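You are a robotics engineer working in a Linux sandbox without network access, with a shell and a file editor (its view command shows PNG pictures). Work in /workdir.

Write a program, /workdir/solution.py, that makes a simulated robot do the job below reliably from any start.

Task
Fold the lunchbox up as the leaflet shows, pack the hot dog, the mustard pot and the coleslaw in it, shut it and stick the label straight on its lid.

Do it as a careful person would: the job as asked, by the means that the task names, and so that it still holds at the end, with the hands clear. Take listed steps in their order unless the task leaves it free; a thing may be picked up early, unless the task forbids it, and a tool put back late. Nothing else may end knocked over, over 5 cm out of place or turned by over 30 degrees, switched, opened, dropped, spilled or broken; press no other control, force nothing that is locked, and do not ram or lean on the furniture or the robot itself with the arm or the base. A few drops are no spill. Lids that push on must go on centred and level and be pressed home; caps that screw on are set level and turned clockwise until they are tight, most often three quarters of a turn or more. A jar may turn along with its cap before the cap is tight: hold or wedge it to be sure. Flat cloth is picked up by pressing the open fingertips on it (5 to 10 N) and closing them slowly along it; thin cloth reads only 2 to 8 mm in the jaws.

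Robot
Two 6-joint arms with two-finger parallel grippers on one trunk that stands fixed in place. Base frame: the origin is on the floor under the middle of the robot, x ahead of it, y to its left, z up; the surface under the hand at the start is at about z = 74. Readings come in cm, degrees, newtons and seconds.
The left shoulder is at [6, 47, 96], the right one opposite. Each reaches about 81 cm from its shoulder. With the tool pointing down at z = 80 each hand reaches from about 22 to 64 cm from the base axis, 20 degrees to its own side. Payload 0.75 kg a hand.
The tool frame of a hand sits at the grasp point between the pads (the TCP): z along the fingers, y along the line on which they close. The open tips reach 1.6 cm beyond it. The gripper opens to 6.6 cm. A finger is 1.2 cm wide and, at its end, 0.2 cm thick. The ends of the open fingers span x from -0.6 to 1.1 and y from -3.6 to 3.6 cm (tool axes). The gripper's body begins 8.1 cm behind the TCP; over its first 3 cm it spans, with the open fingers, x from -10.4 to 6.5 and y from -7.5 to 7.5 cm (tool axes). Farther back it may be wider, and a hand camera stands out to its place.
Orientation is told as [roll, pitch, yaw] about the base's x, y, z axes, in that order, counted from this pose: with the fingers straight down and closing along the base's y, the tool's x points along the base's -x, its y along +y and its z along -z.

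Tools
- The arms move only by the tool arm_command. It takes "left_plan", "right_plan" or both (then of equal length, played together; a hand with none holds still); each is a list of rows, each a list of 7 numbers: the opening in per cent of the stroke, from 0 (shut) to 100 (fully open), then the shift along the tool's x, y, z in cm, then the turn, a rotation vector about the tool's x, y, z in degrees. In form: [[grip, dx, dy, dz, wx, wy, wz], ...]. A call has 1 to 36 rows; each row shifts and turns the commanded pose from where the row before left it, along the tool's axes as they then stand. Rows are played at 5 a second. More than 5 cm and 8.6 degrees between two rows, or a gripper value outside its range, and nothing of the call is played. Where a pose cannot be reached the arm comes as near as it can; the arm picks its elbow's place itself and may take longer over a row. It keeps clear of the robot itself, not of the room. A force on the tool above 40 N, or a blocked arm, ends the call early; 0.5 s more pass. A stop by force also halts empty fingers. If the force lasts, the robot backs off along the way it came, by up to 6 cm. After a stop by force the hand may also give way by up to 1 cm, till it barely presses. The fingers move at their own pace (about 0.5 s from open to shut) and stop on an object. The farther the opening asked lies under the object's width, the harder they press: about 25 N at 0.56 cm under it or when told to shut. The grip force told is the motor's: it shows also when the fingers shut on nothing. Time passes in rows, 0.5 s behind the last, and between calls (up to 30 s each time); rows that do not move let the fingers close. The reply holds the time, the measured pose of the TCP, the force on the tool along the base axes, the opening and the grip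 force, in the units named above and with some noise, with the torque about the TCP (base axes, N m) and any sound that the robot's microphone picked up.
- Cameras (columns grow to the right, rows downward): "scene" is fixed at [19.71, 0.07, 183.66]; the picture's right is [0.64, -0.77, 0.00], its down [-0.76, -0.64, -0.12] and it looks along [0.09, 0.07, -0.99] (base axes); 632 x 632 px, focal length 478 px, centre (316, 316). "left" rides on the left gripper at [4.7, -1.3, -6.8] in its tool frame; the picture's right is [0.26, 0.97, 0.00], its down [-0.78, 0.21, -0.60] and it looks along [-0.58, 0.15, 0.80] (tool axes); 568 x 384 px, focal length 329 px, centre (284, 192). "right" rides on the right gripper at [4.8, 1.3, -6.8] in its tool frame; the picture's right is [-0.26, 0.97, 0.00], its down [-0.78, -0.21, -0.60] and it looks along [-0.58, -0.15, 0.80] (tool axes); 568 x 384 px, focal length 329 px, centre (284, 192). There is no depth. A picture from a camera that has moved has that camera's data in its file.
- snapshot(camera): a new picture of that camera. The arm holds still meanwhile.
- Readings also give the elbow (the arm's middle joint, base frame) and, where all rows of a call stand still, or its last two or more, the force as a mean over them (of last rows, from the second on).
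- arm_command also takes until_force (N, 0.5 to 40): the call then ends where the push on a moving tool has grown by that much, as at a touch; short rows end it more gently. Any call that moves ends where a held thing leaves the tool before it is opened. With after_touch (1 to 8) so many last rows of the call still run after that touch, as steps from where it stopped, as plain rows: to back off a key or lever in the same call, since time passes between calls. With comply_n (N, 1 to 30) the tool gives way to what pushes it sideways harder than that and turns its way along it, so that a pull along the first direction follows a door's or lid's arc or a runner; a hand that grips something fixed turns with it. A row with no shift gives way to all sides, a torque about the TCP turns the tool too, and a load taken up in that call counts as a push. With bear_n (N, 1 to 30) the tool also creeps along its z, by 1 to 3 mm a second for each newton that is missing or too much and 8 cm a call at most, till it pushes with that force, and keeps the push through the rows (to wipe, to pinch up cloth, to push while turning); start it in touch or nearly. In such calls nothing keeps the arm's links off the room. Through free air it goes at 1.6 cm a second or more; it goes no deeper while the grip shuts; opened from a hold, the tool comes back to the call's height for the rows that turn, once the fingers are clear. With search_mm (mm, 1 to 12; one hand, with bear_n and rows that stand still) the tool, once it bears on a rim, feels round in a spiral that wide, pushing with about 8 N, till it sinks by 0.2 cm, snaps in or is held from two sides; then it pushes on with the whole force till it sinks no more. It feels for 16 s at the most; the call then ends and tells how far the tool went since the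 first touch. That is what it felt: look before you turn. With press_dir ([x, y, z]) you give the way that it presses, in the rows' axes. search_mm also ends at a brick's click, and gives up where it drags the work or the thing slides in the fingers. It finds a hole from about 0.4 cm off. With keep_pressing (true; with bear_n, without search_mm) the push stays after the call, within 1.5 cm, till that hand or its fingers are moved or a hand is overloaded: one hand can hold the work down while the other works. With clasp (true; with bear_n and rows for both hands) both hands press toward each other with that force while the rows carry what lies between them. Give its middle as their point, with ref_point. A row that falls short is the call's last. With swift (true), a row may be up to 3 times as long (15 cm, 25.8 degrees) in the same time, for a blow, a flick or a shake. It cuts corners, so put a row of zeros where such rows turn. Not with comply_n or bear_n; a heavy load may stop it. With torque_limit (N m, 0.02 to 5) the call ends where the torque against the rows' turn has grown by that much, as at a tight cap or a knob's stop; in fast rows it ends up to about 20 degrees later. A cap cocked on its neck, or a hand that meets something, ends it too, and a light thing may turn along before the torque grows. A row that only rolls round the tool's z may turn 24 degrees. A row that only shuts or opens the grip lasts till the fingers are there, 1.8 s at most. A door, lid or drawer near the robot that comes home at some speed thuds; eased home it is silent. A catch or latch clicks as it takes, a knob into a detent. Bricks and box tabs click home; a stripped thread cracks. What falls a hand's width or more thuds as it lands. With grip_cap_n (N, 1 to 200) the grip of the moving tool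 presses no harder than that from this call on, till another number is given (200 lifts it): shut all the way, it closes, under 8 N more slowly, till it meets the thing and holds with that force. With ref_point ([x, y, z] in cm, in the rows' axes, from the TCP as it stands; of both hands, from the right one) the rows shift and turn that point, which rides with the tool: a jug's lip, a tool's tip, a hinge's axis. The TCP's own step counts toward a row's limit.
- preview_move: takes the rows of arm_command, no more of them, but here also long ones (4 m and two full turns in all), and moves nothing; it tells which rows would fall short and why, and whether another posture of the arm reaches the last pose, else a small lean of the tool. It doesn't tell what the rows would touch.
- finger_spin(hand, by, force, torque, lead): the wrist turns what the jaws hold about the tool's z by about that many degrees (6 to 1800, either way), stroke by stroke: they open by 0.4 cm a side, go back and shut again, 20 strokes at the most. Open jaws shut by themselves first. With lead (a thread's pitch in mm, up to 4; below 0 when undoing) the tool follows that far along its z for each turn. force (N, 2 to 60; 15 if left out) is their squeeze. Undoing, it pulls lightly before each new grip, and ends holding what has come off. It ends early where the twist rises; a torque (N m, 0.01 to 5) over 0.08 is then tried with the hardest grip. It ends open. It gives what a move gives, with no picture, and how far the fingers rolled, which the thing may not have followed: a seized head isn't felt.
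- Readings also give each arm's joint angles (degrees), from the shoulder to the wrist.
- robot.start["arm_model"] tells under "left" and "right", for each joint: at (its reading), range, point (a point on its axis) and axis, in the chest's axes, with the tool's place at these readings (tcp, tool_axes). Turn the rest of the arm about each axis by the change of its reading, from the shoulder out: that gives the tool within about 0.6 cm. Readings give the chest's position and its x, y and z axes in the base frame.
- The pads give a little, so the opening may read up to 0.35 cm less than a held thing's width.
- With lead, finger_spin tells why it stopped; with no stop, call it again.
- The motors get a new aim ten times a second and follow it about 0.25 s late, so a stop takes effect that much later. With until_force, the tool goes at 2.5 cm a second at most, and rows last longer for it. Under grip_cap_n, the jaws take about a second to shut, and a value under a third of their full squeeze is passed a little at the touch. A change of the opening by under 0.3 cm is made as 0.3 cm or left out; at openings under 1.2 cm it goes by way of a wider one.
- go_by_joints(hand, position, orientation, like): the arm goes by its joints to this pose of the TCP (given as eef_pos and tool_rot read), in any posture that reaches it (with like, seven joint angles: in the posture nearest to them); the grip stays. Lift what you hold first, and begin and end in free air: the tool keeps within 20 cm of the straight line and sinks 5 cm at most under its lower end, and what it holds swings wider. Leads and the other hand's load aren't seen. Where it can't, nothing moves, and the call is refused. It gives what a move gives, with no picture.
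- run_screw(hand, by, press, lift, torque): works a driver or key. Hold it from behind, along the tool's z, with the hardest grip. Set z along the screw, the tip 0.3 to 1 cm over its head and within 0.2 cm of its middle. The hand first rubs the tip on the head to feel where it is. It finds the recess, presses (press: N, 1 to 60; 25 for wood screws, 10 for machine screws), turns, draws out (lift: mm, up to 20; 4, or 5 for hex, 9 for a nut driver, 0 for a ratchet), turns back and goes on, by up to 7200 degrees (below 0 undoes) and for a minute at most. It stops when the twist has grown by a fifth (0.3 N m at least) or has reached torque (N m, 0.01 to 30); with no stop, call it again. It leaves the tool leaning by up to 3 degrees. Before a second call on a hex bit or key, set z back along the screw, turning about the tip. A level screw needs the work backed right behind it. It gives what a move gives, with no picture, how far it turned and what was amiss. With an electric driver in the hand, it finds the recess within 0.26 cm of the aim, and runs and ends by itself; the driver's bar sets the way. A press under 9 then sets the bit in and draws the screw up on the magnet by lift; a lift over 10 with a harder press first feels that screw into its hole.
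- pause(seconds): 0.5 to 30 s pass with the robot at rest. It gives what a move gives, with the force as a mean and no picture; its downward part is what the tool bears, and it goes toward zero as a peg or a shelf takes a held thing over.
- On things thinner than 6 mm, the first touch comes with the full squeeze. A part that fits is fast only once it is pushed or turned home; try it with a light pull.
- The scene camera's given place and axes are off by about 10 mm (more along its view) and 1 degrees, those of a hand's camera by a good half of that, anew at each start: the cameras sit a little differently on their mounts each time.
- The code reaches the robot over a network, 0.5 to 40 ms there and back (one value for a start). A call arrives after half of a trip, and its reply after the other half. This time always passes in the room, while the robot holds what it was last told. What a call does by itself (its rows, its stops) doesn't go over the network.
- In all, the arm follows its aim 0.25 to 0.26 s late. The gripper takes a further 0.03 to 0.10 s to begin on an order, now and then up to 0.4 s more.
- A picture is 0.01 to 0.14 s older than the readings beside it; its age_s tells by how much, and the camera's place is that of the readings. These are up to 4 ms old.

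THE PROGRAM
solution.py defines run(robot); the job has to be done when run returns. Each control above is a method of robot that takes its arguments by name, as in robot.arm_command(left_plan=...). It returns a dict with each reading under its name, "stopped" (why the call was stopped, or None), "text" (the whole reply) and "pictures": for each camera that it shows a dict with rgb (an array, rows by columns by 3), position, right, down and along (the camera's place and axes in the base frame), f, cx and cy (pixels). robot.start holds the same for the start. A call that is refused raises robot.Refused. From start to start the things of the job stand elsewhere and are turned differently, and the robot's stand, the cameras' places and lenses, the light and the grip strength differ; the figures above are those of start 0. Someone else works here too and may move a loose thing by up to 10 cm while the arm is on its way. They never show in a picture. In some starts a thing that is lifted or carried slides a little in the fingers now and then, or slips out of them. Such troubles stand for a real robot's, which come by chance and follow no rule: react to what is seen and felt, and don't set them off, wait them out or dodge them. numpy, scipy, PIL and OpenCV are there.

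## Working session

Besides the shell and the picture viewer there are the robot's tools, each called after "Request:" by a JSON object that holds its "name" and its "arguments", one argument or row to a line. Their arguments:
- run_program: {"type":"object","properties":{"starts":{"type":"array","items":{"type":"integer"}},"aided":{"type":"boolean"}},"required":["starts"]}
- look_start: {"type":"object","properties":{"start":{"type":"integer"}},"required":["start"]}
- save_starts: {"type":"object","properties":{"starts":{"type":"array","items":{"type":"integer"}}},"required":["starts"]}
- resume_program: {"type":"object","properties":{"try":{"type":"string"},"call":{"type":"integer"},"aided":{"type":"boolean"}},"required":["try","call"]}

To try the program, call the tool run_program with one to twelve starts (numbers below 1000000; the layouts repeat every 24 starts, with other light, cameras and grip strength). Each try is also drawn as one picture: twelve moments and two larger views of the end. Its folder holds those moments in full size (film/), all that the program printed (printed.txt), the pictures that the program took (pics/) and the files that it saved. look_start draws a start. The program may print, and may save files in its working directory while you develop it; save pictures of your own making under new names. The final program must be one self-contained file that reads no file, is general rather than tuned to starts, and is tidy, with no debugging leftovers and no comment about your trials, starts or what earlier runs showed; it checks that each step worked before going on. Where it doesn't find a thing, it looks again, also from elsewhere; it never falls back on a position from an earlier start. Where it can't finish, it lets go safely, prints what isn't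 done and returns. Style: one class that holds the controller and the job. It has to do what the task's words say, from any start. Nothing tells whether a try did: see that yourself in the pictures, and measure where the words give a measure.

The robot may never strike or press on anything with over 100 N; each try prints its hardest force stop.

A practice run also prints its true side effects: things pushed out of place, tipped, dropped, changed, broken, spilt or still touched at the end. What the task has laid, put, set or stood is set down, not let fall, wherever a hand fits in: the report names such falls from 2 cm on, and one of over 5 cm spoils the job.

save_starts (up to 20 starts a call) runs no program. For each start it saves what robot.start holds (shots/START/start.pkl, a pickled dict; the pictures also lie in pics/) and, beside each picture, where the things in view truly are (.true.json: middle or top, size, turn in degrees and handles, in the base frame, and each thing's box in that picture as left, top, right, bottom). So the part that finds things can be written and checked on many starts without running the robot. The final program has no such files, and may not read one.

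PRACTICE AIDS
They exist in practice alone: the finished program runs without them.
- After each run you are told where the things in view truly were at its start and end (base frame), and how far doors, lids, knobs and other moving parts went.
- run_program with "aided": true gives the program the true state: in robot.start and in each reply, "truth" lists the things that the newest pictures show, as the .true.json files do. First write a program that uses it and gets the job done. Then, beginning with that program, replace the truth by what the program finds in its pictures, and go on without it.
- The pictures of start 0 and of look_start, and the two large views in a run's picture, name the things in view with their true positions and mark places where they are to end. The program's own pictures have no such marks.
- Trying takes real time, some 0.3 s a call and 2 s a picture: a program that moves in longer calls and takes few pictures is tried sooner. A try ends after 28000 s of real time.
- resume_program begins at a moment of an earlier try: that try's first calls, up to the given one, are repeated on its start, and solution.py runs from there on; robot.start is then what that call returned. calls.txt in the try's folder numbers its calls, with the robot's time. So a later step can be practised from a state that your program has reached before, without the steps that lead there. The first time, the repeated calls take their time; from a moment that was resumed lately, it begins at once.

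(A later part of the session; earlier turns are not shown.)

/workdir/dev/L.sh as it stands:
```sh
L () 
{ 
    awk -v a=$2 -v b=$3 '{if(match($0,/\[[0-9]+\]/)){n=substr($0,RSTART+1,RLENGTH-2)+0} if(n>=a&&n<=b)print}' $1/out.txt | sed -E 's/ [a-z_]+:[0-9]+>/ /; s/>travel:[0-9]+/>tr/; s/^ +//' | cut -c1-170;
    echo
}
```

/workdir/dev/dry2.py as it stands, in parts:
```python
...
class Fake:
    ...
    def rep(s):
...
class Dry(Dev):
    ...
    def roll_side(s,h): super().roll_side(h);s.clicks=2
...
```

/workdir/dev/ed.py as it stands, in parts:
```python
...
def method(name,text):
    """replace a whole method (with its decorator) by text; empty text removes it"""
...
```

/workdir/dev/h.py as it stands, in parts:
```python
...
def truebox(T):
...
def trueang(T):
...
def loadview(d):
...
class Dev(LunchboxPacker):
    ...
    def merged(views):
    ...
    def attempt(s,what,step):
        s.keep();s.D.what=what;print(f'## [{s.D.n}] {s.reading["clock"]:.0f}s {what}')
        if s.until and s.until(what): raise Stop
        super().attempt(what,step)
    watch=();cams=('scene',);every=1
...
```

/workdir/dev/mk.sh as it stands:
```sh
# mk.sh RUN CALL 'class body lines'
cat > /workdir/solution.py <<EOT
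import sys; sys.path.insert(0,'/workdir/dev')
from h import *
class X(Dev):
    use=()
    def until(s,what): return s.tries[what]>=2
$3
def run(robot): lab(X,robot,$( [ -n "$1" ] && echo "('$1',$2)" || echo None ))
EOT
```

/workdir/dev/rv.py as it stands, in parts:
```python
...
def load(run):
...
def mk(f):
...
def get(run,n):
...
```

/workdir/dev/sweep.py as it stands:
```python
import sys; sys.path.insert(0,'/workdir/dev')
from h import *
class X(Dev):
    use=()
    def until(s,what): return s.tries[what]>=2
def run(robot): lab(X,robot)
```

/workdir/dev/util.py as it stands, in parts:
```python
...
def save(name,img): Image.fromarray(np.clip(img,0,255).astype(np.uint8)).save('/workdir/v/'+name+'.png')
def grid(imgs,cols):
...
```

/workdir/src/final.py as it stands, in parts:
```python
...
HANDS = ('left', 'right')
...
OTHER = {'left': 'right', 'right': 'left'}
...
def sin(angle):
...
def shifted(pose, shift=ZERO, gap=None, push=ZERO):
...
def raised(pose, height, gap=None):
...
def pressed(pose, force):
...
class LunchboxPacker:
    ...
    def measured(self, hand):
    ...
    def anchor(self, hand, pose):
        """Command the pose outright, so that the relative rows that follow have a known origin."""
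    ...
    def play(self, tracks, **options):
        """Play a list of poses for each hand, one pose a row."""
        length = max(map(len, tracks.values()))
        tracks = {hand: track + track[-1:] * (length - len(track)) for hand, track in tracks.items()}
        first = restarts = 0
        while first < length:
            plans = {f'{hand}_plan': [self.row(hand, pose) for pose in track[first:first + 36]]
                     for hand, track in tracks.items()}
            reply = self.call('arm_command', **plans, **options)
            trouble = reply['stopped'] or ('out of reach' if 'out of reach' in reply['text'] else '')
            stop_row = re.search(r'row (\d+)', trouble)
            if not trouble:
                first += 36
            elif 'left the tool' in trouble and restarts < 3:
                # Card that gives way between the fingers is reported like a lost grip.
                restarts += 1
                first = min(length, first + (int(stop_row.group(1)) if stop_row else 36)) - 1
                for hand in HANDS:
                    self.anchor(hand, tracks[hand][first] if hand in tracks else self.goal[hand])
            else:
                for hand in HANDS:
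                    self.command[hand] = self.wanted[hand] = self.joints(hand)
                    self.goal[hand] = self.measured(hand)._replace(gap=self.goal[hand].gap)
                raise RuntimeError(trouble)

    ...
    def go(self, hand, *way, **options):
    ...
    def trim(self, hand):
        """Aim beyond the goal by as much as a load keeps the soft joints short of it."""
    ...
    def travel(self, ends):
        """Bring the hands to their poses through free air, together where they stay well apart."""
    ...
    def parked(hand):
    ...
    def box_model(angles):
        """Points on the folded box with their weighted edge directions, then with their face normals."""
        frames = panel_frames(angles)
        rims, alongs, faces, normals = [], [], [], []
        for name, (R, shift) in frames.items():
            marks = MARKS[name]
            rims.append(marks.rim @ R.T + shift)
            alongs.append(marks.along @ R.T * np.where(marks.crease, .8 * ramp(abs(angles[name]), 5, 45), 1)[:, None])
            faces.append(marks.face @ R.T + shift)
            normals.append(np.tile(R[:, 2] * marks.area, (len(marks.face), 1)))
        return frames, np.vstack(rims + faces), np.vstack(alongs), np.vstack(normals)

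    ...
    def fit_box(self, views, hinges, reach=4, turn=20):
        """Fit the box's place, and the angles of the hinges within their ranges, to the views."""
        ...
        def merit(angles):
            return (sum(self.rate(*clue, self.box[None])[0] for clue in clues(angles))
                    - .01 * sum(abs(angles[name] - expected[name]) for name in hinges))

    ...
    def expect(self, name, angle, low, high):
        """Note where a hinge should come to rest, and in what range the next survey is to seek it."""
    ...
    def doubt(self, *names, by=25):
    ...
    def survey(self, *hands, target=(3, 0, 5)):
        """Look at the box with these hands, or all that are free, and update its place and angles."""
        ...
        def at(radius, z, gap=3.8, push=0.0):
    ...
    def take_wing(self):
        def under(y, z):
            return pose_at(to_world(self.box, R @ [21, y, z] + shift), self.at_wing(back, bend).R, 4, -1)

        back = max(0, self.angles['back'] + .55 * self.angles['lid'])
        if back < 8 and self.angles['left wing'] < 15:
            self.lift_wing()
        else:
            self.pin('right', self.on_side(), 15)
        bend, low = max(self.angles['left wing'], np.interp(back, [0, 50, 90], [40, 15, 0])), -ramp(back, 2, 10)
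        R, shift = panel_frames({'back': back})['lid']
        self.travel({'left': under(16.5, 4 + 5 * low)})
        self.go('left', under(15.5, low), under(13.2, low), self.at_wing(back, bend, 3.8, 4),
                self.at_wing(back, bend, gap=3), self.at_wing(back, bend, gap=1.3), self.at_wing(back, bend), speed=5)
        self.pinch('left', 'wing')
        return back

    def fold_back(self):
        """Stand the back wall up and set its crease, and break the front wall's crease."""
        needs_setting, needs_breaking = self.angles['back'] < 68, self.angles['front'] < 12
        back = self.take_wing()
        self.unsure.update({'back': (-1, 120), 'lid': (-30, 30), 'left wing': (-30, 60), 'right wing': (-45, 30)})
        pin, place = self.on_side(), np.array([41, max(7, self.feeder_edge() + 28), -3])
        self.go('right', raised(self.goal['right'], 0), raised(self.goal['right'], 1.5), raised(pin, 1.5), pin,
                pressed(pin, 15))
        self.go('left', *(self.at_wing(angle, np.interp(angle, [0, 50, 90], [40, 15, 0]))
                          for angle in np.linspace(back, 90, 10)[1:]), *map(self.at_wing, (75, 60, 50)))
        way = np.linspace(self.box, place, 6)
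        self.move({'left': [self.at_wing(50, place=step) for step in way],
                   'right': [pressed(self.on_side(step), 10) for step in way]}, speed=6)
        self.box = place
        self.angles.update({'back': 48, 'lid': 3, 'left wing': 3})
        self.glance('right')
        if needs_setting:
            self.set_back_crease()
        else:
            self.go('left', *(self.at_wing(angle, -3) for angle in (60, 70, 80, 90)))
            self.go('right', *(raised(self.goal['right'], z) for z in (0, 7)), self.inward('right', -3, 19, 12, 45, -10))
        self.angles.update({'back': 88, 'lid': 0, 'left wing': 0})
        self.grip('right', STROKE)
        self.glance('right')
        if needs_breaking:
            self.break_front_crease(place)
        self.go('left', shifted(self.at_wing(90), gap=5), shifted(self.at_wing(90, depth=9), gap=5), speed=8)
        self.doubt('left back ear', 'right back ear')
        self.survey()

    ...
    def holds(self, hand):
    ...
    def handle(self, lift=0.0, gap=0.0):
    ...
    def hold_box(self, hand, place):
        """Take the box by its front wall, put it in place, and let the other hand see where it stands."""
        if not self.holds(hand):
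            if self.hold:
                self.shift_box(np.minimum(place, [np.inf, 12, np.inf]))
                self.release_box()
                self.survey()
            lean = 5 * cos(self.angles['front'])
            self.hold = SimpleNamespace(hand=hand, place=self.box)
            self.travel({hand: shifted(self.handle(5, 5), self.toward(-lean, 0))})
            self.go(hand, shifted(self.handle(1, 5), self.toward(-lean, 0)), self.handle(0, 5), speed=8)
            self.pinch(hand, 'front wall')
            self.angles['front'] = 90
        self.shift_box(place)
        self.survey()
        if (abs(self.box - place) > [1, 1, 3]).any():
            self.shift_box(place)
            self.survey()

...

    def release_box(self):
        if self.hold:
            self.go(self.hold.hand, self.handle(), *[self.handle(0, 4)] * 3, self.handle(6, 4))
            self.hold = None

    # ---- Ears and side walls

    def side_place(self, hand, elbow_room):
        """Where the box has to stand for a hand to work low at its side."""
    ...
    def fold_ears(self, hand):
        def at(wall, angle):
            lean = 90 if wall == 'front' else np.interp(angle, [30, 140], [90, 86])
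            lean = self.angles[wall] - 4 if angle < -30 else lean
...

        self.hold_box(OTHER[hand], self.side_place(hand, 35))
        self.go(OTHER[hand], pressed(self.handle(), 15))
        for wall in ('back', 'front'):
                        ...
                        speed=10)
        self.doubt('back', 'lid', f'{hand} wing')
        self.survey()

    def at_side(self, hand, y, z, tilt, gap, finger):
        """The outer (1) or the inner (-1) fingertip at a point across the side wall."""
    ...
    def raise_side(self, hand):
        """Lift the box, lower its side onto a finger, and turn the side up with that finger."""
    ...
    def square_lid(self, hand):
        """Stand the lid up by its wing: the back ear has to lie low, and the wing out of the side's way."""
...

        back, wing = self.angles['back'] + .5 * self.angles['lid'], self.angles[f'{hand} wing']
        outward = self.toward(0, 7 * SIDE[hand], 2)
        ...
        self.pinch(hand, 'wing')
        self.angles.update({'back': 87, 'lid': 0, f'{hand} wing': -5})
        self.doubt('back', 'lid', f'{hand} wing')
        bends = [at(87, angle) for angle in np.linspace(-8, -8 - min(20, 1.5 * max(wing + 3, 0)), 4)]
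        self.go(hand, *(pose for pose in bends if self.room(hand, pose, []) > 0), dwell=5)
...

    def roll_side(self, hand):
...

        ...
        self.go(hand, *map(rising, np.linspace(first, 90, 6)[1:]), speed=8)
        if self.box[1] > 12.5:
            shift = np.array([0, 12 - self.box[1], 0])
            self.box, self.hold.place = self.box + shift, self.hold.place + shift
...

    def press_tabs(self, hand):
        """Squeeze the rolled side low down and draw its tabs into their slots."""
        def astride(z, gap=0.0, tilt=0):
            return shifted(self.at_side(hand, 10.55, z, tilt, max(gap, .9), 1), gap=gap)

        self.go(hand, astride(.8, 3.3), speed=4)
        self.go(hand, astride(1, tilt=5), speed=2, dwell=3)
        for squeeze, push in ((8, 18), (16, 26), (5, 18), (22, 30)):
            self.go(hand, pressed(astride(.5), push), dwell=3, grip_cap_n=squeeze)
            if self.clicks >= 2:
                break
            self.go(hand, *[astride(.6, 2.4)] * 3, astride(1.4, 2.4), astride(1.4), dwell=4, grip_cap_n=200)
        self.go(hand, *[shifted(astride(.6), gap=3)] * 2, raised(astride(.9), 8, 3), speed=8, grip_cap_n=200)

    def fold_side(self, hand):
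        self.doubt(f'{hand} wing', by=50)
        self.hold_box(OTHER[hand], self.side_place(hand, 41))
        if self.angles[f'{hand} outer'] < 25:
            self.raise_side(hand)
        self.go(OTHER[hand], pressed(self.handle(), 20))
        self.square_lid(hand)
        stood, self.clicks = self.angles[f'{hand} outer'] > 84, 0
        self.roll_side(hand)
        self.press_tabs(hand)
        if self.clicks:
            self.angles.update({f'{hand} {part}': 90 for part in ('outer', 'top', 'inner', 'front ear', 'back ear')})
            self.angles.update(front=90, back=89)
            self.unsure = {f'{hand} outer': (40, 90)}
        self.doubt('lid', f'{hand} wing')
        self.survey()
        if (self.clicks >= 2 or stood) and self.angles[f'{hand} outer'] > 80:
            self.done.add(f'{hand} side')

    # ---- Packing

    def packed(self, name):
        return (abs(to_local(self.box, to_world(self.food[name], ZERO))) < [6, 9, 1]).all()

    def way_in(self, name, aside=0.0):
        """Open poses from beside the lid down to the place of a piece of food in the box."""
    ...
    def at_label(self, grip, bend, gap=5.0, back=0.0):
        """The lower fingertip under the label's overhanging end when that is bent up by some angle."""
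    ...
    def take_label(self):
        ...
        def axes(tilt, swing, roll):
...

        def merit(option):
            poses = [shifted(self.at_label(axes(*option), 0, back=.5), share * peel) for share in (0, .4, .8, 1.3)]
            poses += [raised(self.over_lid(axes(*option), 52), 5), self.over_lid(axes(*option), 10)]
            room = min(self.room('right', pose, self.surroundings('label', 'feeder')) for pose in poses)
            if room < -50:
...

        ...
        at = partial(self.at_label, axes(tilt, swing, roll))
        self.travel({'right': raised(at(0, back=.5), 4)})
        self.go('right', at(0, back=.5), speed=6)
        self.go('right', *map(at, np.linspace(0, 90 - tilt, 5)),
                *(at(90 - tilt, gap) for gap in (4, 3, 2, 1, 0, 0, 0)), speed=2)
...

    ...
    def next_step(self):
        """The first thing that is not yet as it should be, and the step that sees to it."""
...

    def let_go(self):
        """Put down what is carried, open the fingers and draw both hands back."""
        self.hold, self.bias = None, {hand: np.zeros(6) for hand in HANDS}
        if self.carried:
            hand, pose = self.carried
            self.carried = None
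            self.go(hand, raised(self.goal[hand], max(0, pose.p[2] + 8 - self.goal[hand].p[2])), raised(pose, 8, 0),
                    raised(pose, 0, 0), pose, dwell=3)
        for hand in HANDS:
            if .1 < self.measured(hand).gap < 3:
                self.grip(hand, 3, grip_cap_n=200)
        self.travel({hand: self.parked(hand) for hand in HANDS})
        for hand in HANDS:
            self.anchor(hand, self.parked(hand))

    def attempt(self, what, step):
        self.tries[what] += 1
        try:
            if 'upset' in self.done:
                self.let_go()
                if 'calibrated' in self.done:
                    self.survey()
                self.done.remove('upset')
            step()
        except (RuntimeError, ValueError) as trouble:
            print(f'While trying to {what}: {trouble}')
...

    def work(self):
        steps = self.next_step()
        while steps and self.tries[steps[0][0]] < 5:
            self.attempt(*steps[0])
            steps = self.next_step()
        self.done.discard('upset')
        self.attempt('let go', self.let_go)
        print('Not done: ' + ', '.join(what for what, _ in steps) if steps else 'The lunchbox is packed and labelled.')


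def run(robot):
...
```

```bash
cd /workdir; python3 - <<'EOF'
import json,glob,numpy as np
rows=[]
for d in sorted(glob.glob('shots/*'),key=lambda s:int(s.split('/')[-1])):
    T={}
    for f in glob.glob(d+'/pics/*.true.json'):
        j=json.load(open(f))
        for t in (j if isinstance(j,list) else j.get('things',j.get('truth',[]))): T[t['name']]=t
    if 'label' in T:
        t=T['label'];yaw=t['yaw']+90;c=np.array(t['centre'][:2]);u=np.array([np.cos(np.radians(yaw)),np.sin(np.radians(yaw))])
        print(d,np.round(c,1),round(yaw),'near end',np.round(c-5.7*u,1))
print(T['label'],T.get('label feeder'))
EOF
cd dev; python3 - <<'EOF'
from rv import *
V,F=load('109_start2')
ims=[loadview(V[n]).rgb[::-1,::-1] for n in (452,454)]
V,F=load('109_start10')
ims+=[loadview(V[n]).rgb[::-1,::-1] for n in (442,444)]
Image.fromarray(grid([np.ascontiguousarray(i) for i in ims],2)).save('/workdir/v/a.png')
EOF
```

```text
shots/0 [ 28.7 -30.3] 29 near end [ 23.7 -33.1]
shots/1 [ 41.7 -33.7] 11 near end [ 36.1 -34.8]
shots/2 [ 34.7 -28.6] -36 near end [ 30.1 -25.2]
shots/3 [ 34.1 -27.2] 7 near end [ 28.4 -27.9]
shots/4 [ 43.4 -35.1] 0 near end [ 37.7 -35.1]
shots/5 [ 31.  -33.8] -21 near end [ 25.7 -31.8]
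shots/6 [ 33.7 -33. ] -8 near end [ 28.1 -32.2]
shots/7 [ 45.8 -31.7] 24 near end [ 40.6 -34. ]
shots/8 [ 33.4 -28.8] -32 near end [ 28.6 -25.8]
shots/9 [ 29.4 -25.2] -4 near end [ 23.7 -24.8]
shots/10 [ 42.4 -34.1] 6 near end [ 36.7 -34.7]
shots/11 [ 39.1 -30. ] -26 near end [ 34.  -27.5]
shots/12 [ 45.4 -36. ] 36 near end [ 40.8 -39.4]
shots/13 [ 33.5 -29.1] 24 near end [ 28.3 -31.4]
shots/14 [ 43.5 -25.8] 5 near end [ 37.8 -26.3]
shots/15 [ 27.6 -27. ] -13 near end [ 22.  -25.7]
shots/16 [ 35.9 -30.5] -33 near end [ 31.1 -27.4]
shots/17 [ 43.9 -35.9] 36 near end [ 39.3 -39.3]
shots/18 [ 24.2 -28.7] -1 near end [ 18.5 -28.6]
shots/19 [ 42.9 -35.5] 29 near end [ 37.9 -38.3]
shots/20 [ 36.8 -27.8] 24 near end [ 31.6 -30.1]
shots/21 [ 35.1 -35. ] 16 near end [ 29.6 -36.6]
shots/22 [ 33.1 -30.3] -22 near end [ 27.8 -28.2]
shots/23 [ 38.6 -28.7] 19 near end [ 33.2 -30.6]
{'name': 'label', 'centre': [38.6, -28.7, 81.5], 'size': [7.6, 11.4, 0.0], 'yaw': -71.0, 'tilt': 0, 'foot_top_z': [81.4, 81.6]} None
```

View /workdir/v/a.png

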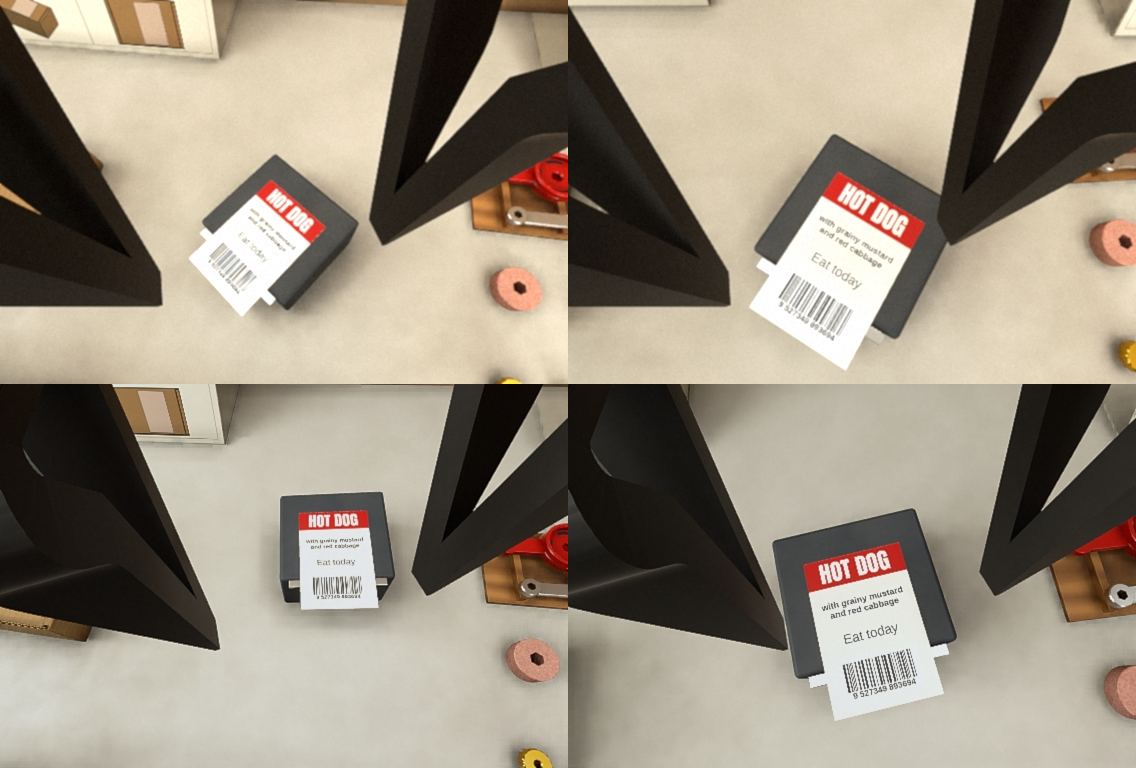

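```bash
cd /workdir/runs; for d in 109_*; do echo "== $d"; grep -E "press_tabs|heard|roll_side:147[01]" $d/out.txt | sed -E 's/ +\[([0-9]+)\] [0-9.]+ .*(press_tabs|roll_side):14([0-9]+) /\3 /; s/ +!! heard: //' | head -22| tr '\n' ';' ; echo; done
```

```text
== 109_start10
70 L(-0.7 9.5 4.7) e(3 -1 1) F(-3 2 10) g3.61;71 L(-0.6 8.7 2.9) e(4 -1 4) F(-4 8 6) g3.32;78 L(-0.7 8.7 1.0) e(3 -1 2) F(-4 9 6) g3.31;79 L(-0.8 9.9 1.2) e(2 -1 2) F(9 -13 -6) g0.88;81 L(-1.0 10.0 0.4) e(0 -0 -1) F(-4 5 19) g0.92;click, click;85 L(-1.0 9.9 9.0) e(0 -1 1) F(0 1 -7) g2.99;70 R(-0.4 -9.8 4.5) e(6 -2 -1) F(-4 -6 10) g3.59;71 R(-0.2 -8.9 3.9) e(8 -1 14) F(-4 -6 1) g3.47;71 R(-0.5 -8.8 3.5) e(5 -0 10) F(-7 -16 9) g3.28;78 R(-0.5 -8.8 1.6) e(5 -0 8) F(-7 -18 7) g3.28;79 R(-0.6 -10.0 1.7) e(5 0 6) F(7 10 -4) g0.89;81 R(-0.8 -10.1 0.4) e(2 -1 -1) F(-3 -8 19) g0.92;click, click;85 R(-1.1 -9.8 9.0) e(-1 2 1) F(0 1 -6) g3.01;
== 109_start2
70 L(-0.7 9.5 4.9) e(3 -1 3) F(-3 2 13) g3.65;71 L(-0.6 8.7 2.9) e(5 -1 4) F(-4 8 6) g3.23;78 L(-0.8 8.7 1.1) e(2 -1 3) F(-6 9 5) g3.23;79 L(-0.9 9.8 1.2) e(1 -2 2) F(6 -9 -8) g0.95;81 L(-0.9 9.8 0.4) e(1 -2 -1) F(-5 7 21) g0.95;click, click;85 L(-1.0 9.9 8.9) e(-0 -1 -0) F(-1 1 -7) g3.00;70 R(-0.4 -9.7 4.6) e(6 -1 -0) F(0 -2 9) g3.57;71 R(-0.1 -8.7 3.5) e(9 1 10) F(-4 -16 8) g3.34;78 R(-0.2 -8.7 1.6) e(8 1 8) F(-4 -14 5) g3.31;79 R(-0.4 -9.8 1.7) e(6 2 7) F(8 14 -4) g1.37;81 R(-0.7 -9.9 0.3) e(3 1 -2) F(1 -3 16) g1.52;84 R(-1.1 -10.3 0.5) e(-1 -3 -9) F(6 14 -8) g0.84;81 R(-1.0 -10.3 0.3) e(-0 -3 -2) F(-1 -0 31) g0.87;84 R(-1.1 -10.3 0.4) e(-1 -3 -10) F(10 19 -7) g0.84;click, click;81 R(-1.0 -10.4 0.3) e(0 -4 -2) F(-2 -1 24) g0.91;85 R(-0.7 -9.9 9.0) e(3 1 1) F(0 0 -6) g3.04;
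== 109_start5
70 L(-0.9 9.5 4.5) e(1 -1 -1) F(-2 4 9) g3.62;71 L(-0.9 8.7 2.8) e(2 -1 3) F(-5 9 5) g3.16;78 L(-0.9 8.7 1.0) e(1 -1 2) F(-5 11 6) g3.16;79 L(-1.1 9.8 1.1) e(-0 -2 1) F(6 -9 -9) g0.90;81 L(-1.2 9.9 0.4) e(-2 -1 -1) F(-4 6 19) g0.94;click, click;85 L(-1.1 9.8 9.0) e(-1 -2 1) F(-1 2 -6) g3.02;70 R(-0.7 -9.5 4.7) e(3 1 0) F(-2 -6 11) g3.67;71 R(-0.4 -8.7 3.3) e(6 1 8) F(-6 -16 4) g3.18;78 R(-0.6 -8.7 1.5) e(4 1 7) F(-6 -18 5) g3.19;79 R(-0.8 -9.8 1.5) e(2 2 4) F(5 9 -6) g1.04;81 R(-0.9 -9.9 0.5) e(1 1 -0) F(-4 -12 19) g1.04;84 R(-1.1 -10.1 0.7) e(-1 -1 -7) F(10 23 -6) g0.83;81 R(-1.1 -10.1 0.5) e(-1 -1 -0) F(-1 0 31) g0.84;84 R(-1.1 -10.2 0.5) e(-1 -2 -9) F(7 16 2) g1.19;click, click;70 R(-1.0 -9.6 4.4) e(-0 0 -2) F(-5 -5 10) g3.70;71 R(-1.1 -8.8 2.4) e(-0 0 -1) F(-8 -17 3) g3.36;78 R(-1.0 -8.8 0.8) e(0 0 -0) F(-8 -19 4) g3.36;79 R(-1.4 -9.9 0.6) e(-4 1 -4) F(8 22 -3) g0.90;81 R(-1.5 -9.9 0.5) e(-5 1 -0) F(-10 -17 24) g0.91;84 R(-1.4 -10.1 0.5) e(-4 -1 -9) F(6 14 3) g1.27;
== 109_start6

== 109_start7
70 L(-0.8 9.5 4.6) e(2 -1 0) F(0 3 9) g3.63;71 L(-0.6 8.8 2.9) e(4 -0 4) F(-5 10 7) g3.34;78 L(-0.8 8.8 1.1) e(2 0 3) F(-6 11 9) g3.31;79 L(-0.9 9.9 1.2) e(1 -1 2) F(6 -5 -7) g0.91;81 L(-1.0 10.1 0.3) e(-0 1 -2) F(-4 7 19) g0.91;click, click;85 L(-1.3 9.8 8.9) e(-3 -2 -0) F(-1 0 -8) g2.96;70 R(-0.8 -9.5 4.4) e(2 1 -2) F(-4 -6 10) g3.64;71 R(-0.6 -8.7 3.1) e(5 1 6) F(-4 -6 0) g3.34;71 R(-0.5 -8.7 3.0) e(5 1 5) F(2 1 6) g3.35;78 R(-0.6 -8.7 1.3) e(4 1 5) F(-7 -19 6) g3.35;79 R(-0.7 -9.9 1.4) e(3 1 4) F(8 14 -5) g1.03;81 R(-0.9 -10.1 0.1) e(1 -1 -4) F(-3 -8 18) g1.03;84 R(-1.2 -10.1 0.6) e(-2 -1 -8) F(10 23 -8) g0.82;81 R(-1.1 -10.2 0.2) e(-1 -2 -3) F(-4 -4 28) g0.85;click, click;85 R(-1.0 -10.5 0.2) e(-0 -5 -87) F(0 1 3) g1.79;70 R(-1.1 -9.6 4.1) e(-1 -0 -5) F(-5 -7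 9) g3.60;71 R(-0.8 -9.0 2.6) e(2 -2 1) F(-7 -19 4) g3.45;78 R(-0.8 -9.0 0.9) e(2 -2 1) F(-8 -20 4) g3.45;79 R(-0.9 -10.3 0.7) e(1 -3 -3) F(10 19 -2) g0.88;81 R(-0.9 -10.4 0.2) e(1 -4 -3) F(-6 -18 20) g0.92;
== 109_start8
70 L(-0.7 9.5 4.7) e(3 -1 1) F(-4 2 12) g3.65;71 L(-0.7 8.7 2.9) e(3 -1 4) F(-6 10 6) g3.22;78 L(-0.8 8.7 1.0) e(2 -1 2) F(-6 9 4) g3.21;79 L(-0.8 9.7 1.2) e(2 -3 2) F(10 -14 -8) g0.88;81 L(-1.0 9.9 0.4) e(0 -1 -1) F(-3 3 16) g0.90;click, click;85 L(-0.9 9.9 9.1) e(1 -1 2) F(-1 2 -6) g2.98;70 L(-1.0 9.6 4.7) e(0 -0 0) F(-6 3 11) g3.61;71 L(-1.0 8.9 2.5) e(1 1 1) F(-7 9 3) g3.33;78 L(-1.0 9.0 0.8) e(0 2 0) F(-8 10 3) g3.33;79 L(-1.3 9.8 0.8) e(-3 -2 -3) F(8 -16 -7) g0.88;81 L(-1.3 9.9 0.4) e(-3 -1 -1) F(-8 5 20) g0.92;84 L(-1.3 9.9 0.8) e(-3 -1 -6) F(8 -16 -10) g0.83;81 L(-1.2 9.9 0.4) e(-2 -1 -1) F(0 -6 28) g0.87;84 L(-1.3 10.0 0.8) e(-3 0 -6) F(10 -17 -17) g0.85;81 L(-1.3 10.0 0.4) e(-3 0 -1) F(-8 3 21) g0.95;84 L(-1.1 10.0 0.8) e(-1 0 -6) F(9 -17 -10) g0.85;81 L(-1.1 10.1 0.4) e(-1 1 -1) F(3 -6 30) g0.87;84 L(-1.2 10.1 0.8) e(-2 1 -6) F(10 -16 -10) g0.85;85 L(-0.9 10.1 9.0) e(1 1 1) F(-2 2 -7) g3.06;
```

```bash
cd /workdir/dev; cat rv.py; ls; cd ../runs; . ../dev/L.sh; L 109_start2 164 176
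```

```text
"""offline replay of the finders"""
from h import *
from util import save
_c={}
def load(run):
    if run not in _c: _c.clear();_c[run]=pickle.load(open(glob.glob(f'/workdir/runs/{run}/views.pkl')[0],'rb'))
    return _c[run]
def mk(f):
    s=LunchboxPacker.__new__(LunchboxPacker);s.box=np.array(f['box']);s.angles=dict(f['angles']);s.done=f.get('done',set());return s
def get(run,n):
    V,F=load(run);f=next(f for f in F if f['views'][-1]==n);return mk(f),f,[loadview(V[k]) for k in f['views']]
gray=lambda a,lo=0,hi=1:np.dstack([np.clip((a-lo)/(hi-lo),0,1)*255]*3).astype(np.uint8)
def half(M,k=.5): return cv2.resize(M,None,fx=k,fy=k,interpolation=cv2.INTER_AREA)
if __name__=='__main__':
    ims=[]
    for a in sys.argv[2:]:
        s,f,views=get(sys.argv[1],int(a));q=s.fit_box(views,f['hinges'],*f['a'],**f['k']);print(q,{SH[n]:round(s.angles[n]) for n in f['hinges']})
        ims+=[overlay(s,v) for v in views]
        if len(sys.argv)==3: ims+=[show(s,v,gray(v.card,-1,1)) for v in views]+[show(s,v,gray(np.max(v.edges,0)+.2*v.known)) for v in views]
    save('a',half(grid(ims,3),.7))
L.sh
__pycache__
base0.py
build.sh
cal.pkl
cal.py
calcache.pkl
core.py
data5.pkl
dry.py
dry.sh
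dry2.py
ed.py
ev.py
flat.py
fp.py
fv.py
geo.py
h.py
job.py
kin.py
lab.py
mk.sh
old
rv.py
sum.sh
sweep.py
t1.py
t2.py
tl.py
tv.py
util.py
vis.py
* fit[164] q0.38 true(39.5 8.4 -12.3) err(-0.1 -0.3 -0.1) F=88 lFE=-14 lBE~-32(+12)
## [164] 288s fold the right ears
[165] 294.9 hold_box:1352>tr L(-6.3 3.9 9.0) e(2 -1 -0) F(-7 7 2) g4.94
[166] 296.2 hold_box:1353 L(-6.3 4.1 3.9) e(1 1 -1) F(-8 6 4) g4.94
[167] 298.1 hold_box:1354>pinch:1043>grip:491 L(-6.1 4.1 4.0) e(3 1 -0) F(-4 4 4) g0.19
[168] 300.4 hold_box:1356>shift_box:1366 L(-6.5 4.1 3.9) e(-1 1 -1) F(1 -0 6) g0.19
[169] 301.8 hold_box:1357>survey:931>tr R(-5.7 -12.8 26.2) e(-0 -1 2) F(-9 -10 -4) g6.61
* fit[171] q0.42 true(38.0 14.2 -0.5) err(-0.1 0.0 0.8) lBE~-32(+12)
[172] 303.2 fold_ears:1389 L(-6.3 3.8 3.9) e(-0 1 -1) F(0 2 21) g0.19
[173] 306.8 travel:596 R(10.5 -16.3 3.0) e(1 2 1) F(-9 -6 5) g0.00
[174] 307.7 fold_ears:1396 R(11.9 -13.3 3.4) e(15 -7 5) F(-4 -10 7) g0.00
[175] 315.5 fold_ears:1397 R(8.0 -9.0 4.1) e(40 -26 6) F(1 -28 10) g0.00
[176] 316.8 fold_ears:1397 R(8.0 -9.0 4.1) e(40 -26 6) F(1 -26 10) g0.00
```

```bash
cd /workdir/dev; cat > eb.py <<'EOF'
"""eb.py runs: refit the boxes from the true angles of the other hinges; errors and quality"""
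from rv import *
from multiprocessing import Pool
from collections import defaultdict
def one(run):
    V,F=load(run);out=[];known={}
    for f in F:
        if f['kind']!='box': continue
        views=[loadview(V[k]) for k in f['views']];T=Dev.merged(views);A=trueang(T)
        if not f['hinges'] or not T: continue
        s=mk(f)
        s.angles.update({k:v for k,v in A.items() if k not in f['hinges']})
        if 'lid' in f['hinges'] and abs(A.get('lid',0))<4 and 'lid' not in f['what'] and 'flap' not in f['what']: s.angles['lid']=0
        q=s.fit_box(views,f['hinges'],*f['a'],**f['k'])
        out.append((run,f['views'][-1],f['what'],q,{k:(A[k],s.angles[k]-A[k]) for k in f['hinges'] if k in A},s.box-truebox(T)-f['shift']))
    return out
if __name__=='__main__':
    runs=[d.split('/')[-2] for d in sorted(sum((glob.glob(f'/workdir/runs/{p}*/views.pkl') for p in sys.argv[1:]),[]))]
    R=sum(Pool(2).map(one,runs,1),[]);E=defaultdict(list)
    for r in R:
        for k,(a,e) in r[4].items(): E[SH[k].lstrip('lr')].append((e,a,r[0][-4:].strip('tar')+':'+str(r[1])))
    print('q',np.percentile([r[3] for r in R],[0,5,25,50,100]).round(2),'pos',np.abs([r[5] for r in R]).max(0).round(1),np.std([r[5] for r in R],0).round(2),len(R))
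    for k,v in E.items():
        e=np.array([x[0] for x in v]);print(k,len(e),f'{e.mean():+.1f}±{e.std():.1f}',' '.join(f'{w}={a:.0f}({x:+.0f})' for x,a,w in sorted(v,key=lambda x:-abs(x[0]))[:4] if abs(x)>7))
EOF
export OMP_NUM_THREADS=1; time python3 eb.py 109
sed 's/\.8 \* ramp(abs(angles\[name\]), 5, 45)/.8 * ramp(abs(angles[name]), 25, 50)/' ../src/final.py > /tmp/f1.py; FINAL=/tmp/f1.py python3 eb.py 109
sed 's/\.8 \* ramp(abs(angles\[name\]), 5, 45)/.6/' ../src/final.py > /tmp/f2.py; FINAL=/tmp/f2.py python3 eb.py 109
```

```text
q [0.02 0.31 0.35 0.39 0.48] pos [0.9 4.  1.2] [0.19 0.59 0.45] 67
W 31 -0.2±3.4 7:276=-0(-11) 5:258=0(-7)
B 20 +1.7±3.2 6:134=89(+7)
Lid 37 -1.9±3.9 10:217=-0(-12) 6:134=1(-9) 5:258=1(-9) 10:191=1(-9)
F 12 -1.6±2.9 6:134=23(-9)
BE 15 +1.0±1.5 
FE 16 -0.8±1.8 
T 9 -0.1±6.2 7:280=81(-16)
O 3 -18.3±23.6 7:276=90(-52)
I 5 -28.5±23.1 7:276=98(-50) 5:258=99(-47) 8:269=95(-45)
q [0.05 0.32 0.36 0.39 0.48] pos [0.9 4.  1.2] [0.19 0.51 0.42] 67
W 31 -0.2±3.1 5:258=0(-7)
B 20 +1.8±2.8 6:134=89(+7)
Lid 37 -2.2±3.8 10:217=-0(-12) 7:276=0(-10) 6:134=1(-9) 5:258=1(-9)
F 12 -2.0±2.9 6:134=23(-9)
BE 15 +1.0±1.5 
FE 16 -0.7±1.9 
T 9 -6.8±15.8 7:276=81(-46) 8:266=84(-22)
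O 3 -20.3±25.1 7:276=90(-56)
I 5 -26.5±23.0 5:258=99(-47) 8:269=95(-45) 7:276=98(-44)
q [0.04 0.21 0.27 0.3  0.48] pos [0.9 4.  1.3] [0.2  0.51 0.42] 67
W 31 -0.6±3.1 5:258=0(-7)
B 20 +1.6±3.1 2:185=92(+8) 6:134=89(+7)
Lid 37 -2.2±4.2 2:185=1(-13) 7:276=0(-12) 10:217=-0(-12) 6:134=1(-9)
F 12 -0.8±3.0 6:134=23(-9)
BE 15 +0.6±1.9 
FE 16 +0.1±1.3 
T 9 -3.0±14.7 7:276=81(-38) 5:258=80(-13) 7:280=81(+12) 8:266=84(+10)
O 3 -21.6±22.7 7:276=90(-54) 5:258=90(-8)
I 5 -4.9±7.5 8:269=95(-19)
real	0m31.941s
user	0m59.095s
sys	0m0.903s
```

```bash
cd /workdir/dev; export OMP_NUM_THREADS=1
for k in .05 .12; do sed "s/- .01 \* sum(abs(angles/- $k * sum(abs(angles/" ../src/final.py > /tmp/f1.py; FINAL=/tmp/f1.py python3 eb.py 109; done; python3 rv.py 109_start10 217 
```

```text
q [0.04 0.31 0.36 0.39 0.48] pos [0.9 4.  1.2] [0.19 0.59 0.44] 67
W 31 -0.2±2.8 
B 20 +1.8±3.1 6:134=89(+7)
Lid 37 -2.3±3.9 10:217=-0(-12) 7:276=0(-10) 6:134=1(-9) 5:258=1(-9)
F 12 -1.6±2.9 6:134=23(-9)
BE 15 +1.0±1.5 
FE 16 -0.8±1.4 
T 9 -9.5±16.3 7:276=81(-46) 5:258=80(-27) 7:280=81(-16)
O 3 -17.6±26.9 7:276=90(-56)
I 5 -32.5±15.7 5:258=99(-47) 7:276=98(-44) 8:269=95(-35) 7:280=98(-34)
q [0.04 0.31 0.36 0.39 0.48] pos [0.9 4.  1.4] [0.19 0.58 0.47] 67
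W 31 -0.6±2.6 
B 20 +1.8±3.2 2:185=92(+8) 6:134=89(+7)
Lid 37 -2.1±4.0 2:185=1(-13) 10:217=-0(-12) 6:134=1(-9) 5:258=1(-9)
F 12 -1.1±2.8 6:134=23(-9)
BE 15 +0.9±1.6 
FE 16 -0.2±1.3 
T 9 -15.5±17.6 8:266=84(-40) 7:276=81(-36) 7:280=81(-36) 5:258=80(-27)
O 3 -21.6±28.3 7:276=90(-62)
I 5 -37.7±5.4 5:258=99(-47) 7:276=98(-38) 7:280=98(-38) 8:269=95(-35)
0.41582116809917713 {'lBE': 82, 'lFE': 84, 'B': 84, 'Lid': -12, 'lW': 6}
```

View /workdir/v/a.png

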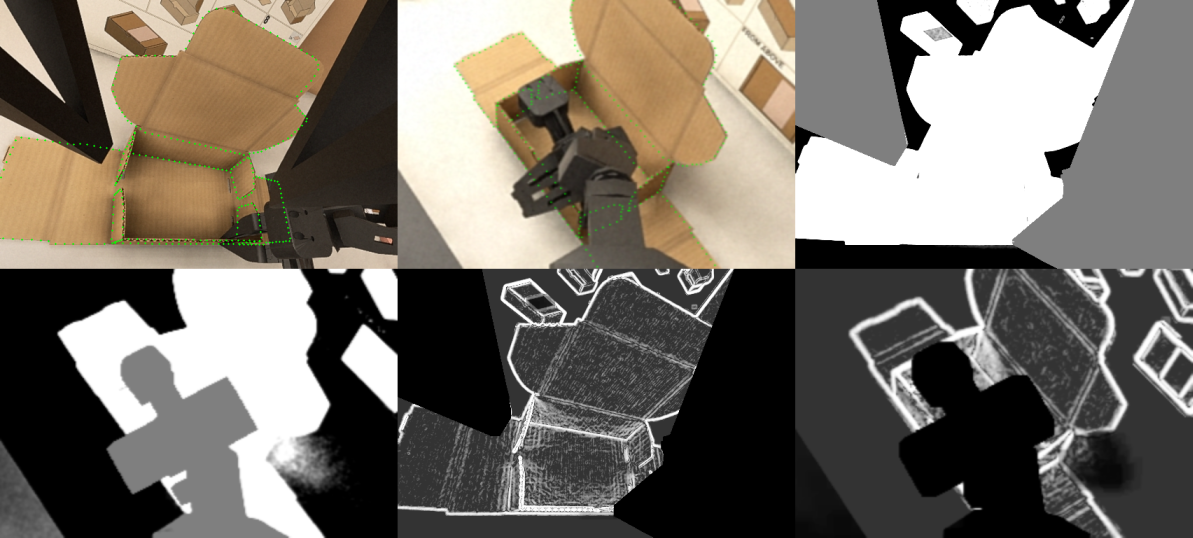

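```bash
cd /workdir/dev; python3 - <<'EOF'
from ed import *
rep("back = max(0, self.angles['back'] + .55 * self.angles['lid'])","back = max(0, self.angles['back'])")
rep("'back': (-1, 120), 'lid': (-30, 30), ","'back': (-1, 120), ")
rep("{'back': 48, 'lid': 3, 'left wing': 3}","{'back': 50, 'left wing': 3}")
rep("{'back': 88, 'lid': 0, 'left wing': 0}","{'back': 88, 'left wing': 0}")
rep("""        self.doubt('left back ear', 'right back ear')
""","""        for hand in HANDS:
            self.expect(f'{hand} back ear', -20, -60, 20)
""")
rep("""        self.hold_box(OTHER[hand], self.side_place(hand, 35))
""","""        self.doubt(f'{hand} front ear', f'{hand} back ear')
        self.hold_box(OTHER[hand], self.side_place(hand, 35))
""")
rep("""        self.doubt('back', 'lid', f'{hand} wing')
        self.survey()""","""        self.doubt('back', f'{hand} wing')
        self.survey()""")
rep("back, wing = self.angles['back'] + .5 * self.angles['lid'], self.angles[f'{hand} wing']","back, wing = self.angles['back'], self.angles[f'{hand} wing']")
rep("""        self.angles.update({'back': 87, 'lid': 0, f'{hand} wing': -5})
        self.doubt('back', 'lid', f'{hand} wing')
""","""        self.angles.update({'back': 87, f'{hand} wing': -5})
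        self.doubt('back', f'{hand} wing')
""")
rep("""        if self.box[1] > 12.5:
            shift = np.array([0, 12 - self.box[1], 0])""","""        if hand == 'right':
            shift = np.array([0, 8 - self.box[1], 0])""")
method('press_tabs','''
    def press_tabs(self, hand):
        """Squeeze the rolled side low down and draw its tabs into their slots."""
        def astride(z, gap=0.0, tilt=0):
            return shifted(self.at_side(hand, 10.55, z, tilt, max(gap, .9), 1), gap=gap)

        self.go(hand, astride(1.2, 3.3), speed=4)
        self.trim(hand)
        self.go(hand, astride(.9, 3.3), speed=4)
        self.go(hand, astride(1.1, tilt=5), speed=2, dwell=3)
        self.bias[hand] = np.zeros(6)
        for squeeze, push in ((8, 18), (14, 22), (5, 18), (20, 24)):
            self.go(hand, pressed(astride(.5), push), dwell=3, grip_cap_n=squeeze)
            self.go(hand, *[astride(.9)] * 3, astride(1.1, 1.6), astride(1.3, 2.6), dwell=1, grip_cap_n=200)
            if self.clicks >= 2:
                break
            self.go(hand, astride(1.3), dwell=4)
        self.go(hand, raised(astride(.9), 8, 3), speed=8)
''')
method('fold_side','''
    def fold_side(self, hand):
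        """Only a side whose tabs hold stays upright by itself."""
        outer = f'{hand} outer'
        self.doubt(f'{hand} wing', outer, by=50)
        self.hold_box(OTHER[hand], self.side_place(hand, 41))
        if self.angles[outer] > 80:
            return self.done.add(f'{hand} side')
        if self.angles[outer] < 25:
            self.raise_side(hand)
        self.go(OTHER[hand], pressed(self.handle(), 20))
        self.square_lid(hand)
        self.clicks = 0
        try:
            self.roll_side(hand)
            self.press_tabs(hand)
        finally:
            if self.clicks:
                for part, angle in (('outer', 90), ('top', 82), ('inner', 97), ('front ear', 90), ('back ear', 90)):
                    self.expect(f'{hand} {part}', angle, 40 if part == 'outer' else angle, angle)
                self.angles.update(front=90, back=89)
        self.survey()
        if self.clicks >= 2 and self.angles[outer] > 70:
            self.done.add(f'{hand} side')
''')
method('release_box','''
    def release_box(self):
        if self.hold:
            hand, way = self.hold.hand, [self.handle(), *[self.handle(0, 4)] * 3, self.handle(6, 4)]
            self.hold = None
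            self.go(hand, *way)
''')
method('let_go','''
    def let_go(self):
        """Put down what is carried, open the fingers and draw both hands back."""
        self.bias = {hand: np.zeros(6) for hand in HANDS}
        if self.carried:
            hand, pose = self.carried
            self.carried = None
            self.go(hand, raised(self.goal[hand], max(0, pose.p[2] + 8 - self.goal[hand].p[2])), raised(pose, 8, 0),
                    raised(pose, 0, 0), pose, dwell=3)
        for hand in sorted(HANDS, key=self.holds):
            if self.holds(hand):
                self.release_box()
            elif .1 < self.measured(hand).gap < 3:
                self.go(hand, raised(self.goal[hand], .4), raised(self.goal[hand], .4, 3), dwell=3, grip_cap_n=200)
            self.travel({hand: self.parked(hand)})
            self.anchor(hand, self.parked(hand))

    def take_stock(self):
        self.let_go()
        if 'calibrated' in self.done:
            self.survey()
''')
method('attempt','''
    def attempt(self, what, step):
        self.tries[what] += 1
        try:
            step()
        except (RuntimeError, ValueError) as trouble:
            print(f'While trying to {what}: {trouble}')
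            return False
        return True
''')
method('work','''
    def work(self):
        steps = self.next_step()
        while steps and self.tries[steps[0][0]] < 5:
            if not (self.attempt(*steps[0]) or any(self.attempt('take stock', self.take_stock) for _ in range(3))):
                break
            steps = self.next_step()
        any(self.attempt('let go', self.let_go) for _ in range(3))
        print('Not done: ' + ', '.join(what for what, _ in steps) if steps else 'The lunchbox is packed and labelled.')
''')
rep("""            poses = [shifted(self.at_label(axes(*option), 0, back=.5), share * peel) for share in (0, .4, .8, 1.3)]
""","""            poses = [shifted(before(*option), share * peel) for share in (0, .4, .8, 1.4)]
""")
rep("""        def merit(option):
            poses = [shifted(before""","""        def before(tilt, swing, roll):
            return self.at_label(axes(tilt, swing, roll), 0, back=1 + 1.3 * sin(tilt))

        def merit(option):
            poses = [shifted(before""")
rep("""        self.travel({'right': raised(at(0, back=.5), 4)})
        self.go('right', at(0, back=.5), speed=6)
""","""        self.travel({'right': raised(before(tilt, swing, roll), 4)})
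        self.go('right', before(tilt, swing, roll), speed=6)
""")
EOF
sed -i 's/        super().attempt(what,step)/        return super().attempt(what,step)/' h.py
sed -i "s/return s.tries\[what\]>=2/return s.tries[what]>=2+3*(what=='take stock')/" sweep.py mk.sh
cat dry.sh; cat dry2.py; sh mk.sh 109_start10 440 ''
```

```text
cd /workdir/dev; export OMP_NUM_THREADS=1 OPENBLAS_NUM_THREADS=1; python3 dry2.py "$@" | sed 's/## end//; s/ real [0-9]*s//' | awk '/^[0-9]+  \[/{printf "%s;",$0;next}{print}'
"""kinematic dry run: python3 dry2.py START..."""
from h import *
from util import start,truth,boxpose
class Fake:
    class Refused(Exception): pass
    def __init__(s,n): s.start=start(n);s.T=truth(n);s.job=None;s.t=0
    def rep(s):
        j=s.job;r=dict(s.start);r['text']='';r['clock']=round(s.t,1)
        for h in HANDS:
            a=j.wanted[h];r[h+'_eef_pos']=forward(h,a)[0];r[h+'_joint angles']=np.insert(a*JOINT_SIGN[h],2,0);r[h+'_finger_gap']=max(j.goal[h].gap,j.width if h=='left' and j.carried else .25)
        return r
    def arm_command(s,**kw):
        for h in HANDS:
            for row in kw.get(h+'_plan',[]): assert np.linalg.norm(row[1:4])<=5 and np.linalg.norm(row[4:])<=8.6,(h,row)
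        s.t+=.5+.2*len(kw.get('left_plan') or kw['right_plan']);return s.rep()
    def go_by_joints(s,**kw): s.t+=2;return s.rep()
    def pause(s,seconds): s.t+=seconds;return s.rep()
PARTS=['f','f','rail','motor','d405','neck','cam']
class Dry(Dev):
    width=0
    def look(s,name): return SimpleNamespace(name=name,T={},n=0)
    def spot_blank(s,*a): return boxpose(s.robot.T),900
    def trace_blank(s,v,*a): return v.name!='scene'
    def fit_arms(s,v): pass
    def calibrate(s): LunchboxPacker.calibrate(s)
    def fit_box(s,views,hinges,*a,**k):
        if list(hinges)==['left wing']: s.angles['left wing']=25
        return .5
    def find_food(s,views,name,*a,**k): return s.food.get(name,trueplace(s.robot.T,name))
    def find_label(s,*a,**k): return trueplace(s.robot.T,'label')
    def pick(s,name,*a): s.width=FOOD[name][1]-.4;return super().pick(name,*a)
    def roll_side(s,h): super().roll_side(h);s.clicks=2
    def play(s,tracks,**kw):
        n=max(map(len,tracks.values()));T=s.robot.T
        B={**FURNITURE,**{k:food_block(k,s.food.get(k,trueplace(T,k))) for k in FOOD if k not in s.done}};L=trueplace(T,'label')
        B['feeder']=block_at((*to_world(L,[2.66,0,0])[:2],L[2]),(11.8,12,LABEL_HEIGHT));B['label']=block_at(L,(11.4,7.6,.1),LABEL_HEIGHT)
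        st=[f.name for f in traceback.extract_stack() if f.filename.endswith('final.py') and f.name not in('work','attempt','move','play','go')];where='>'.join(st[-3:])+':%d'%[f.lineno for f in traceback.extract_stack() if f.name==st[-1]][-1];card=s.card_blocks()
        def note(k,d,lim):
            if d<lim: s.worst[(where,*k)]=min(round(d,1),s.worst.get((where,*k),9))
        for i in list(range(0,n,2))+[n-1]:
            P={h:tracks[h][min(i,len(tracks[h])-1)] if h in tracks else s.goal[h] for h in HANDS};H={h:hand_points(h,P[h]) for h in HANDS}
            for h in tracks:
                j=s.solve(h,P[h]);note((h[0],'elbow'),j[2],30);note((h[0],'roll'),172-max(abs(j[3]),abs(j[5])),8)
                cut=HAND_SHAPE[h][2][1];pts=arm_chain(h,j)[2];arm=np.linspace(pts[2],pts[3],12)
                for b,K in B.items():
                    if not(b in FOOD and (s.carried or norm(K.centre[:2]-P[h].p[:2])<2.5)) and b!='table' and 'label' not in where and 'push_hot' not in where: note((h[0],'f',b),block_distance(K,H[h][:cut]),.8)
                    note((h[0],'body',b),block_distance(K,H[h][cut:]),1);note((h[0],'arm',b),block_distance(K,arm)-3.5,1)
                if st[-1]=='travel': note((h[0],'card'),s.clearance(H[h],card),.5) if 2<i<n-2 else 0
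            note(('L-R',),cKDTree(H['left']).query(H['right'],distance_upper_bound=3)[0].min(),1.5)
        super().play(tracks,**kw)
def one(n):
    os.makedirs(f'/tmp/dry/{n}',exist_ok=True);os.chdir(f'/tmp/dry/{n}');f=Fake(n)
    def fn(s): f.job=s;s.worst={};s.work()
    s=lab(Dry,f,None,fn);o=open('out.txt').read().split('\n')
    return n,list(dict.fromkeys(l for l in o if l.startswith(('While','Not','## CRASH','## end')))),s.worst
if __name__=='__main__':
    from multiprocessing import Pool
    N=[int(a) for a in sys.argv[1:]] or range(24);W={}
    for n,l,w in Pool(2).imap(one,N):
        print(n,' | '.join(x[:150] for x in l),flush=True)
        for k,v in w.items(): W.setdefault(k,[]).append((v,n))
    for k,v in W.items(): print('/'.join(k),f'x{len(v)}',' '.join(f'{n}:{d}' for d,n in sorted(v)[:5]))
```

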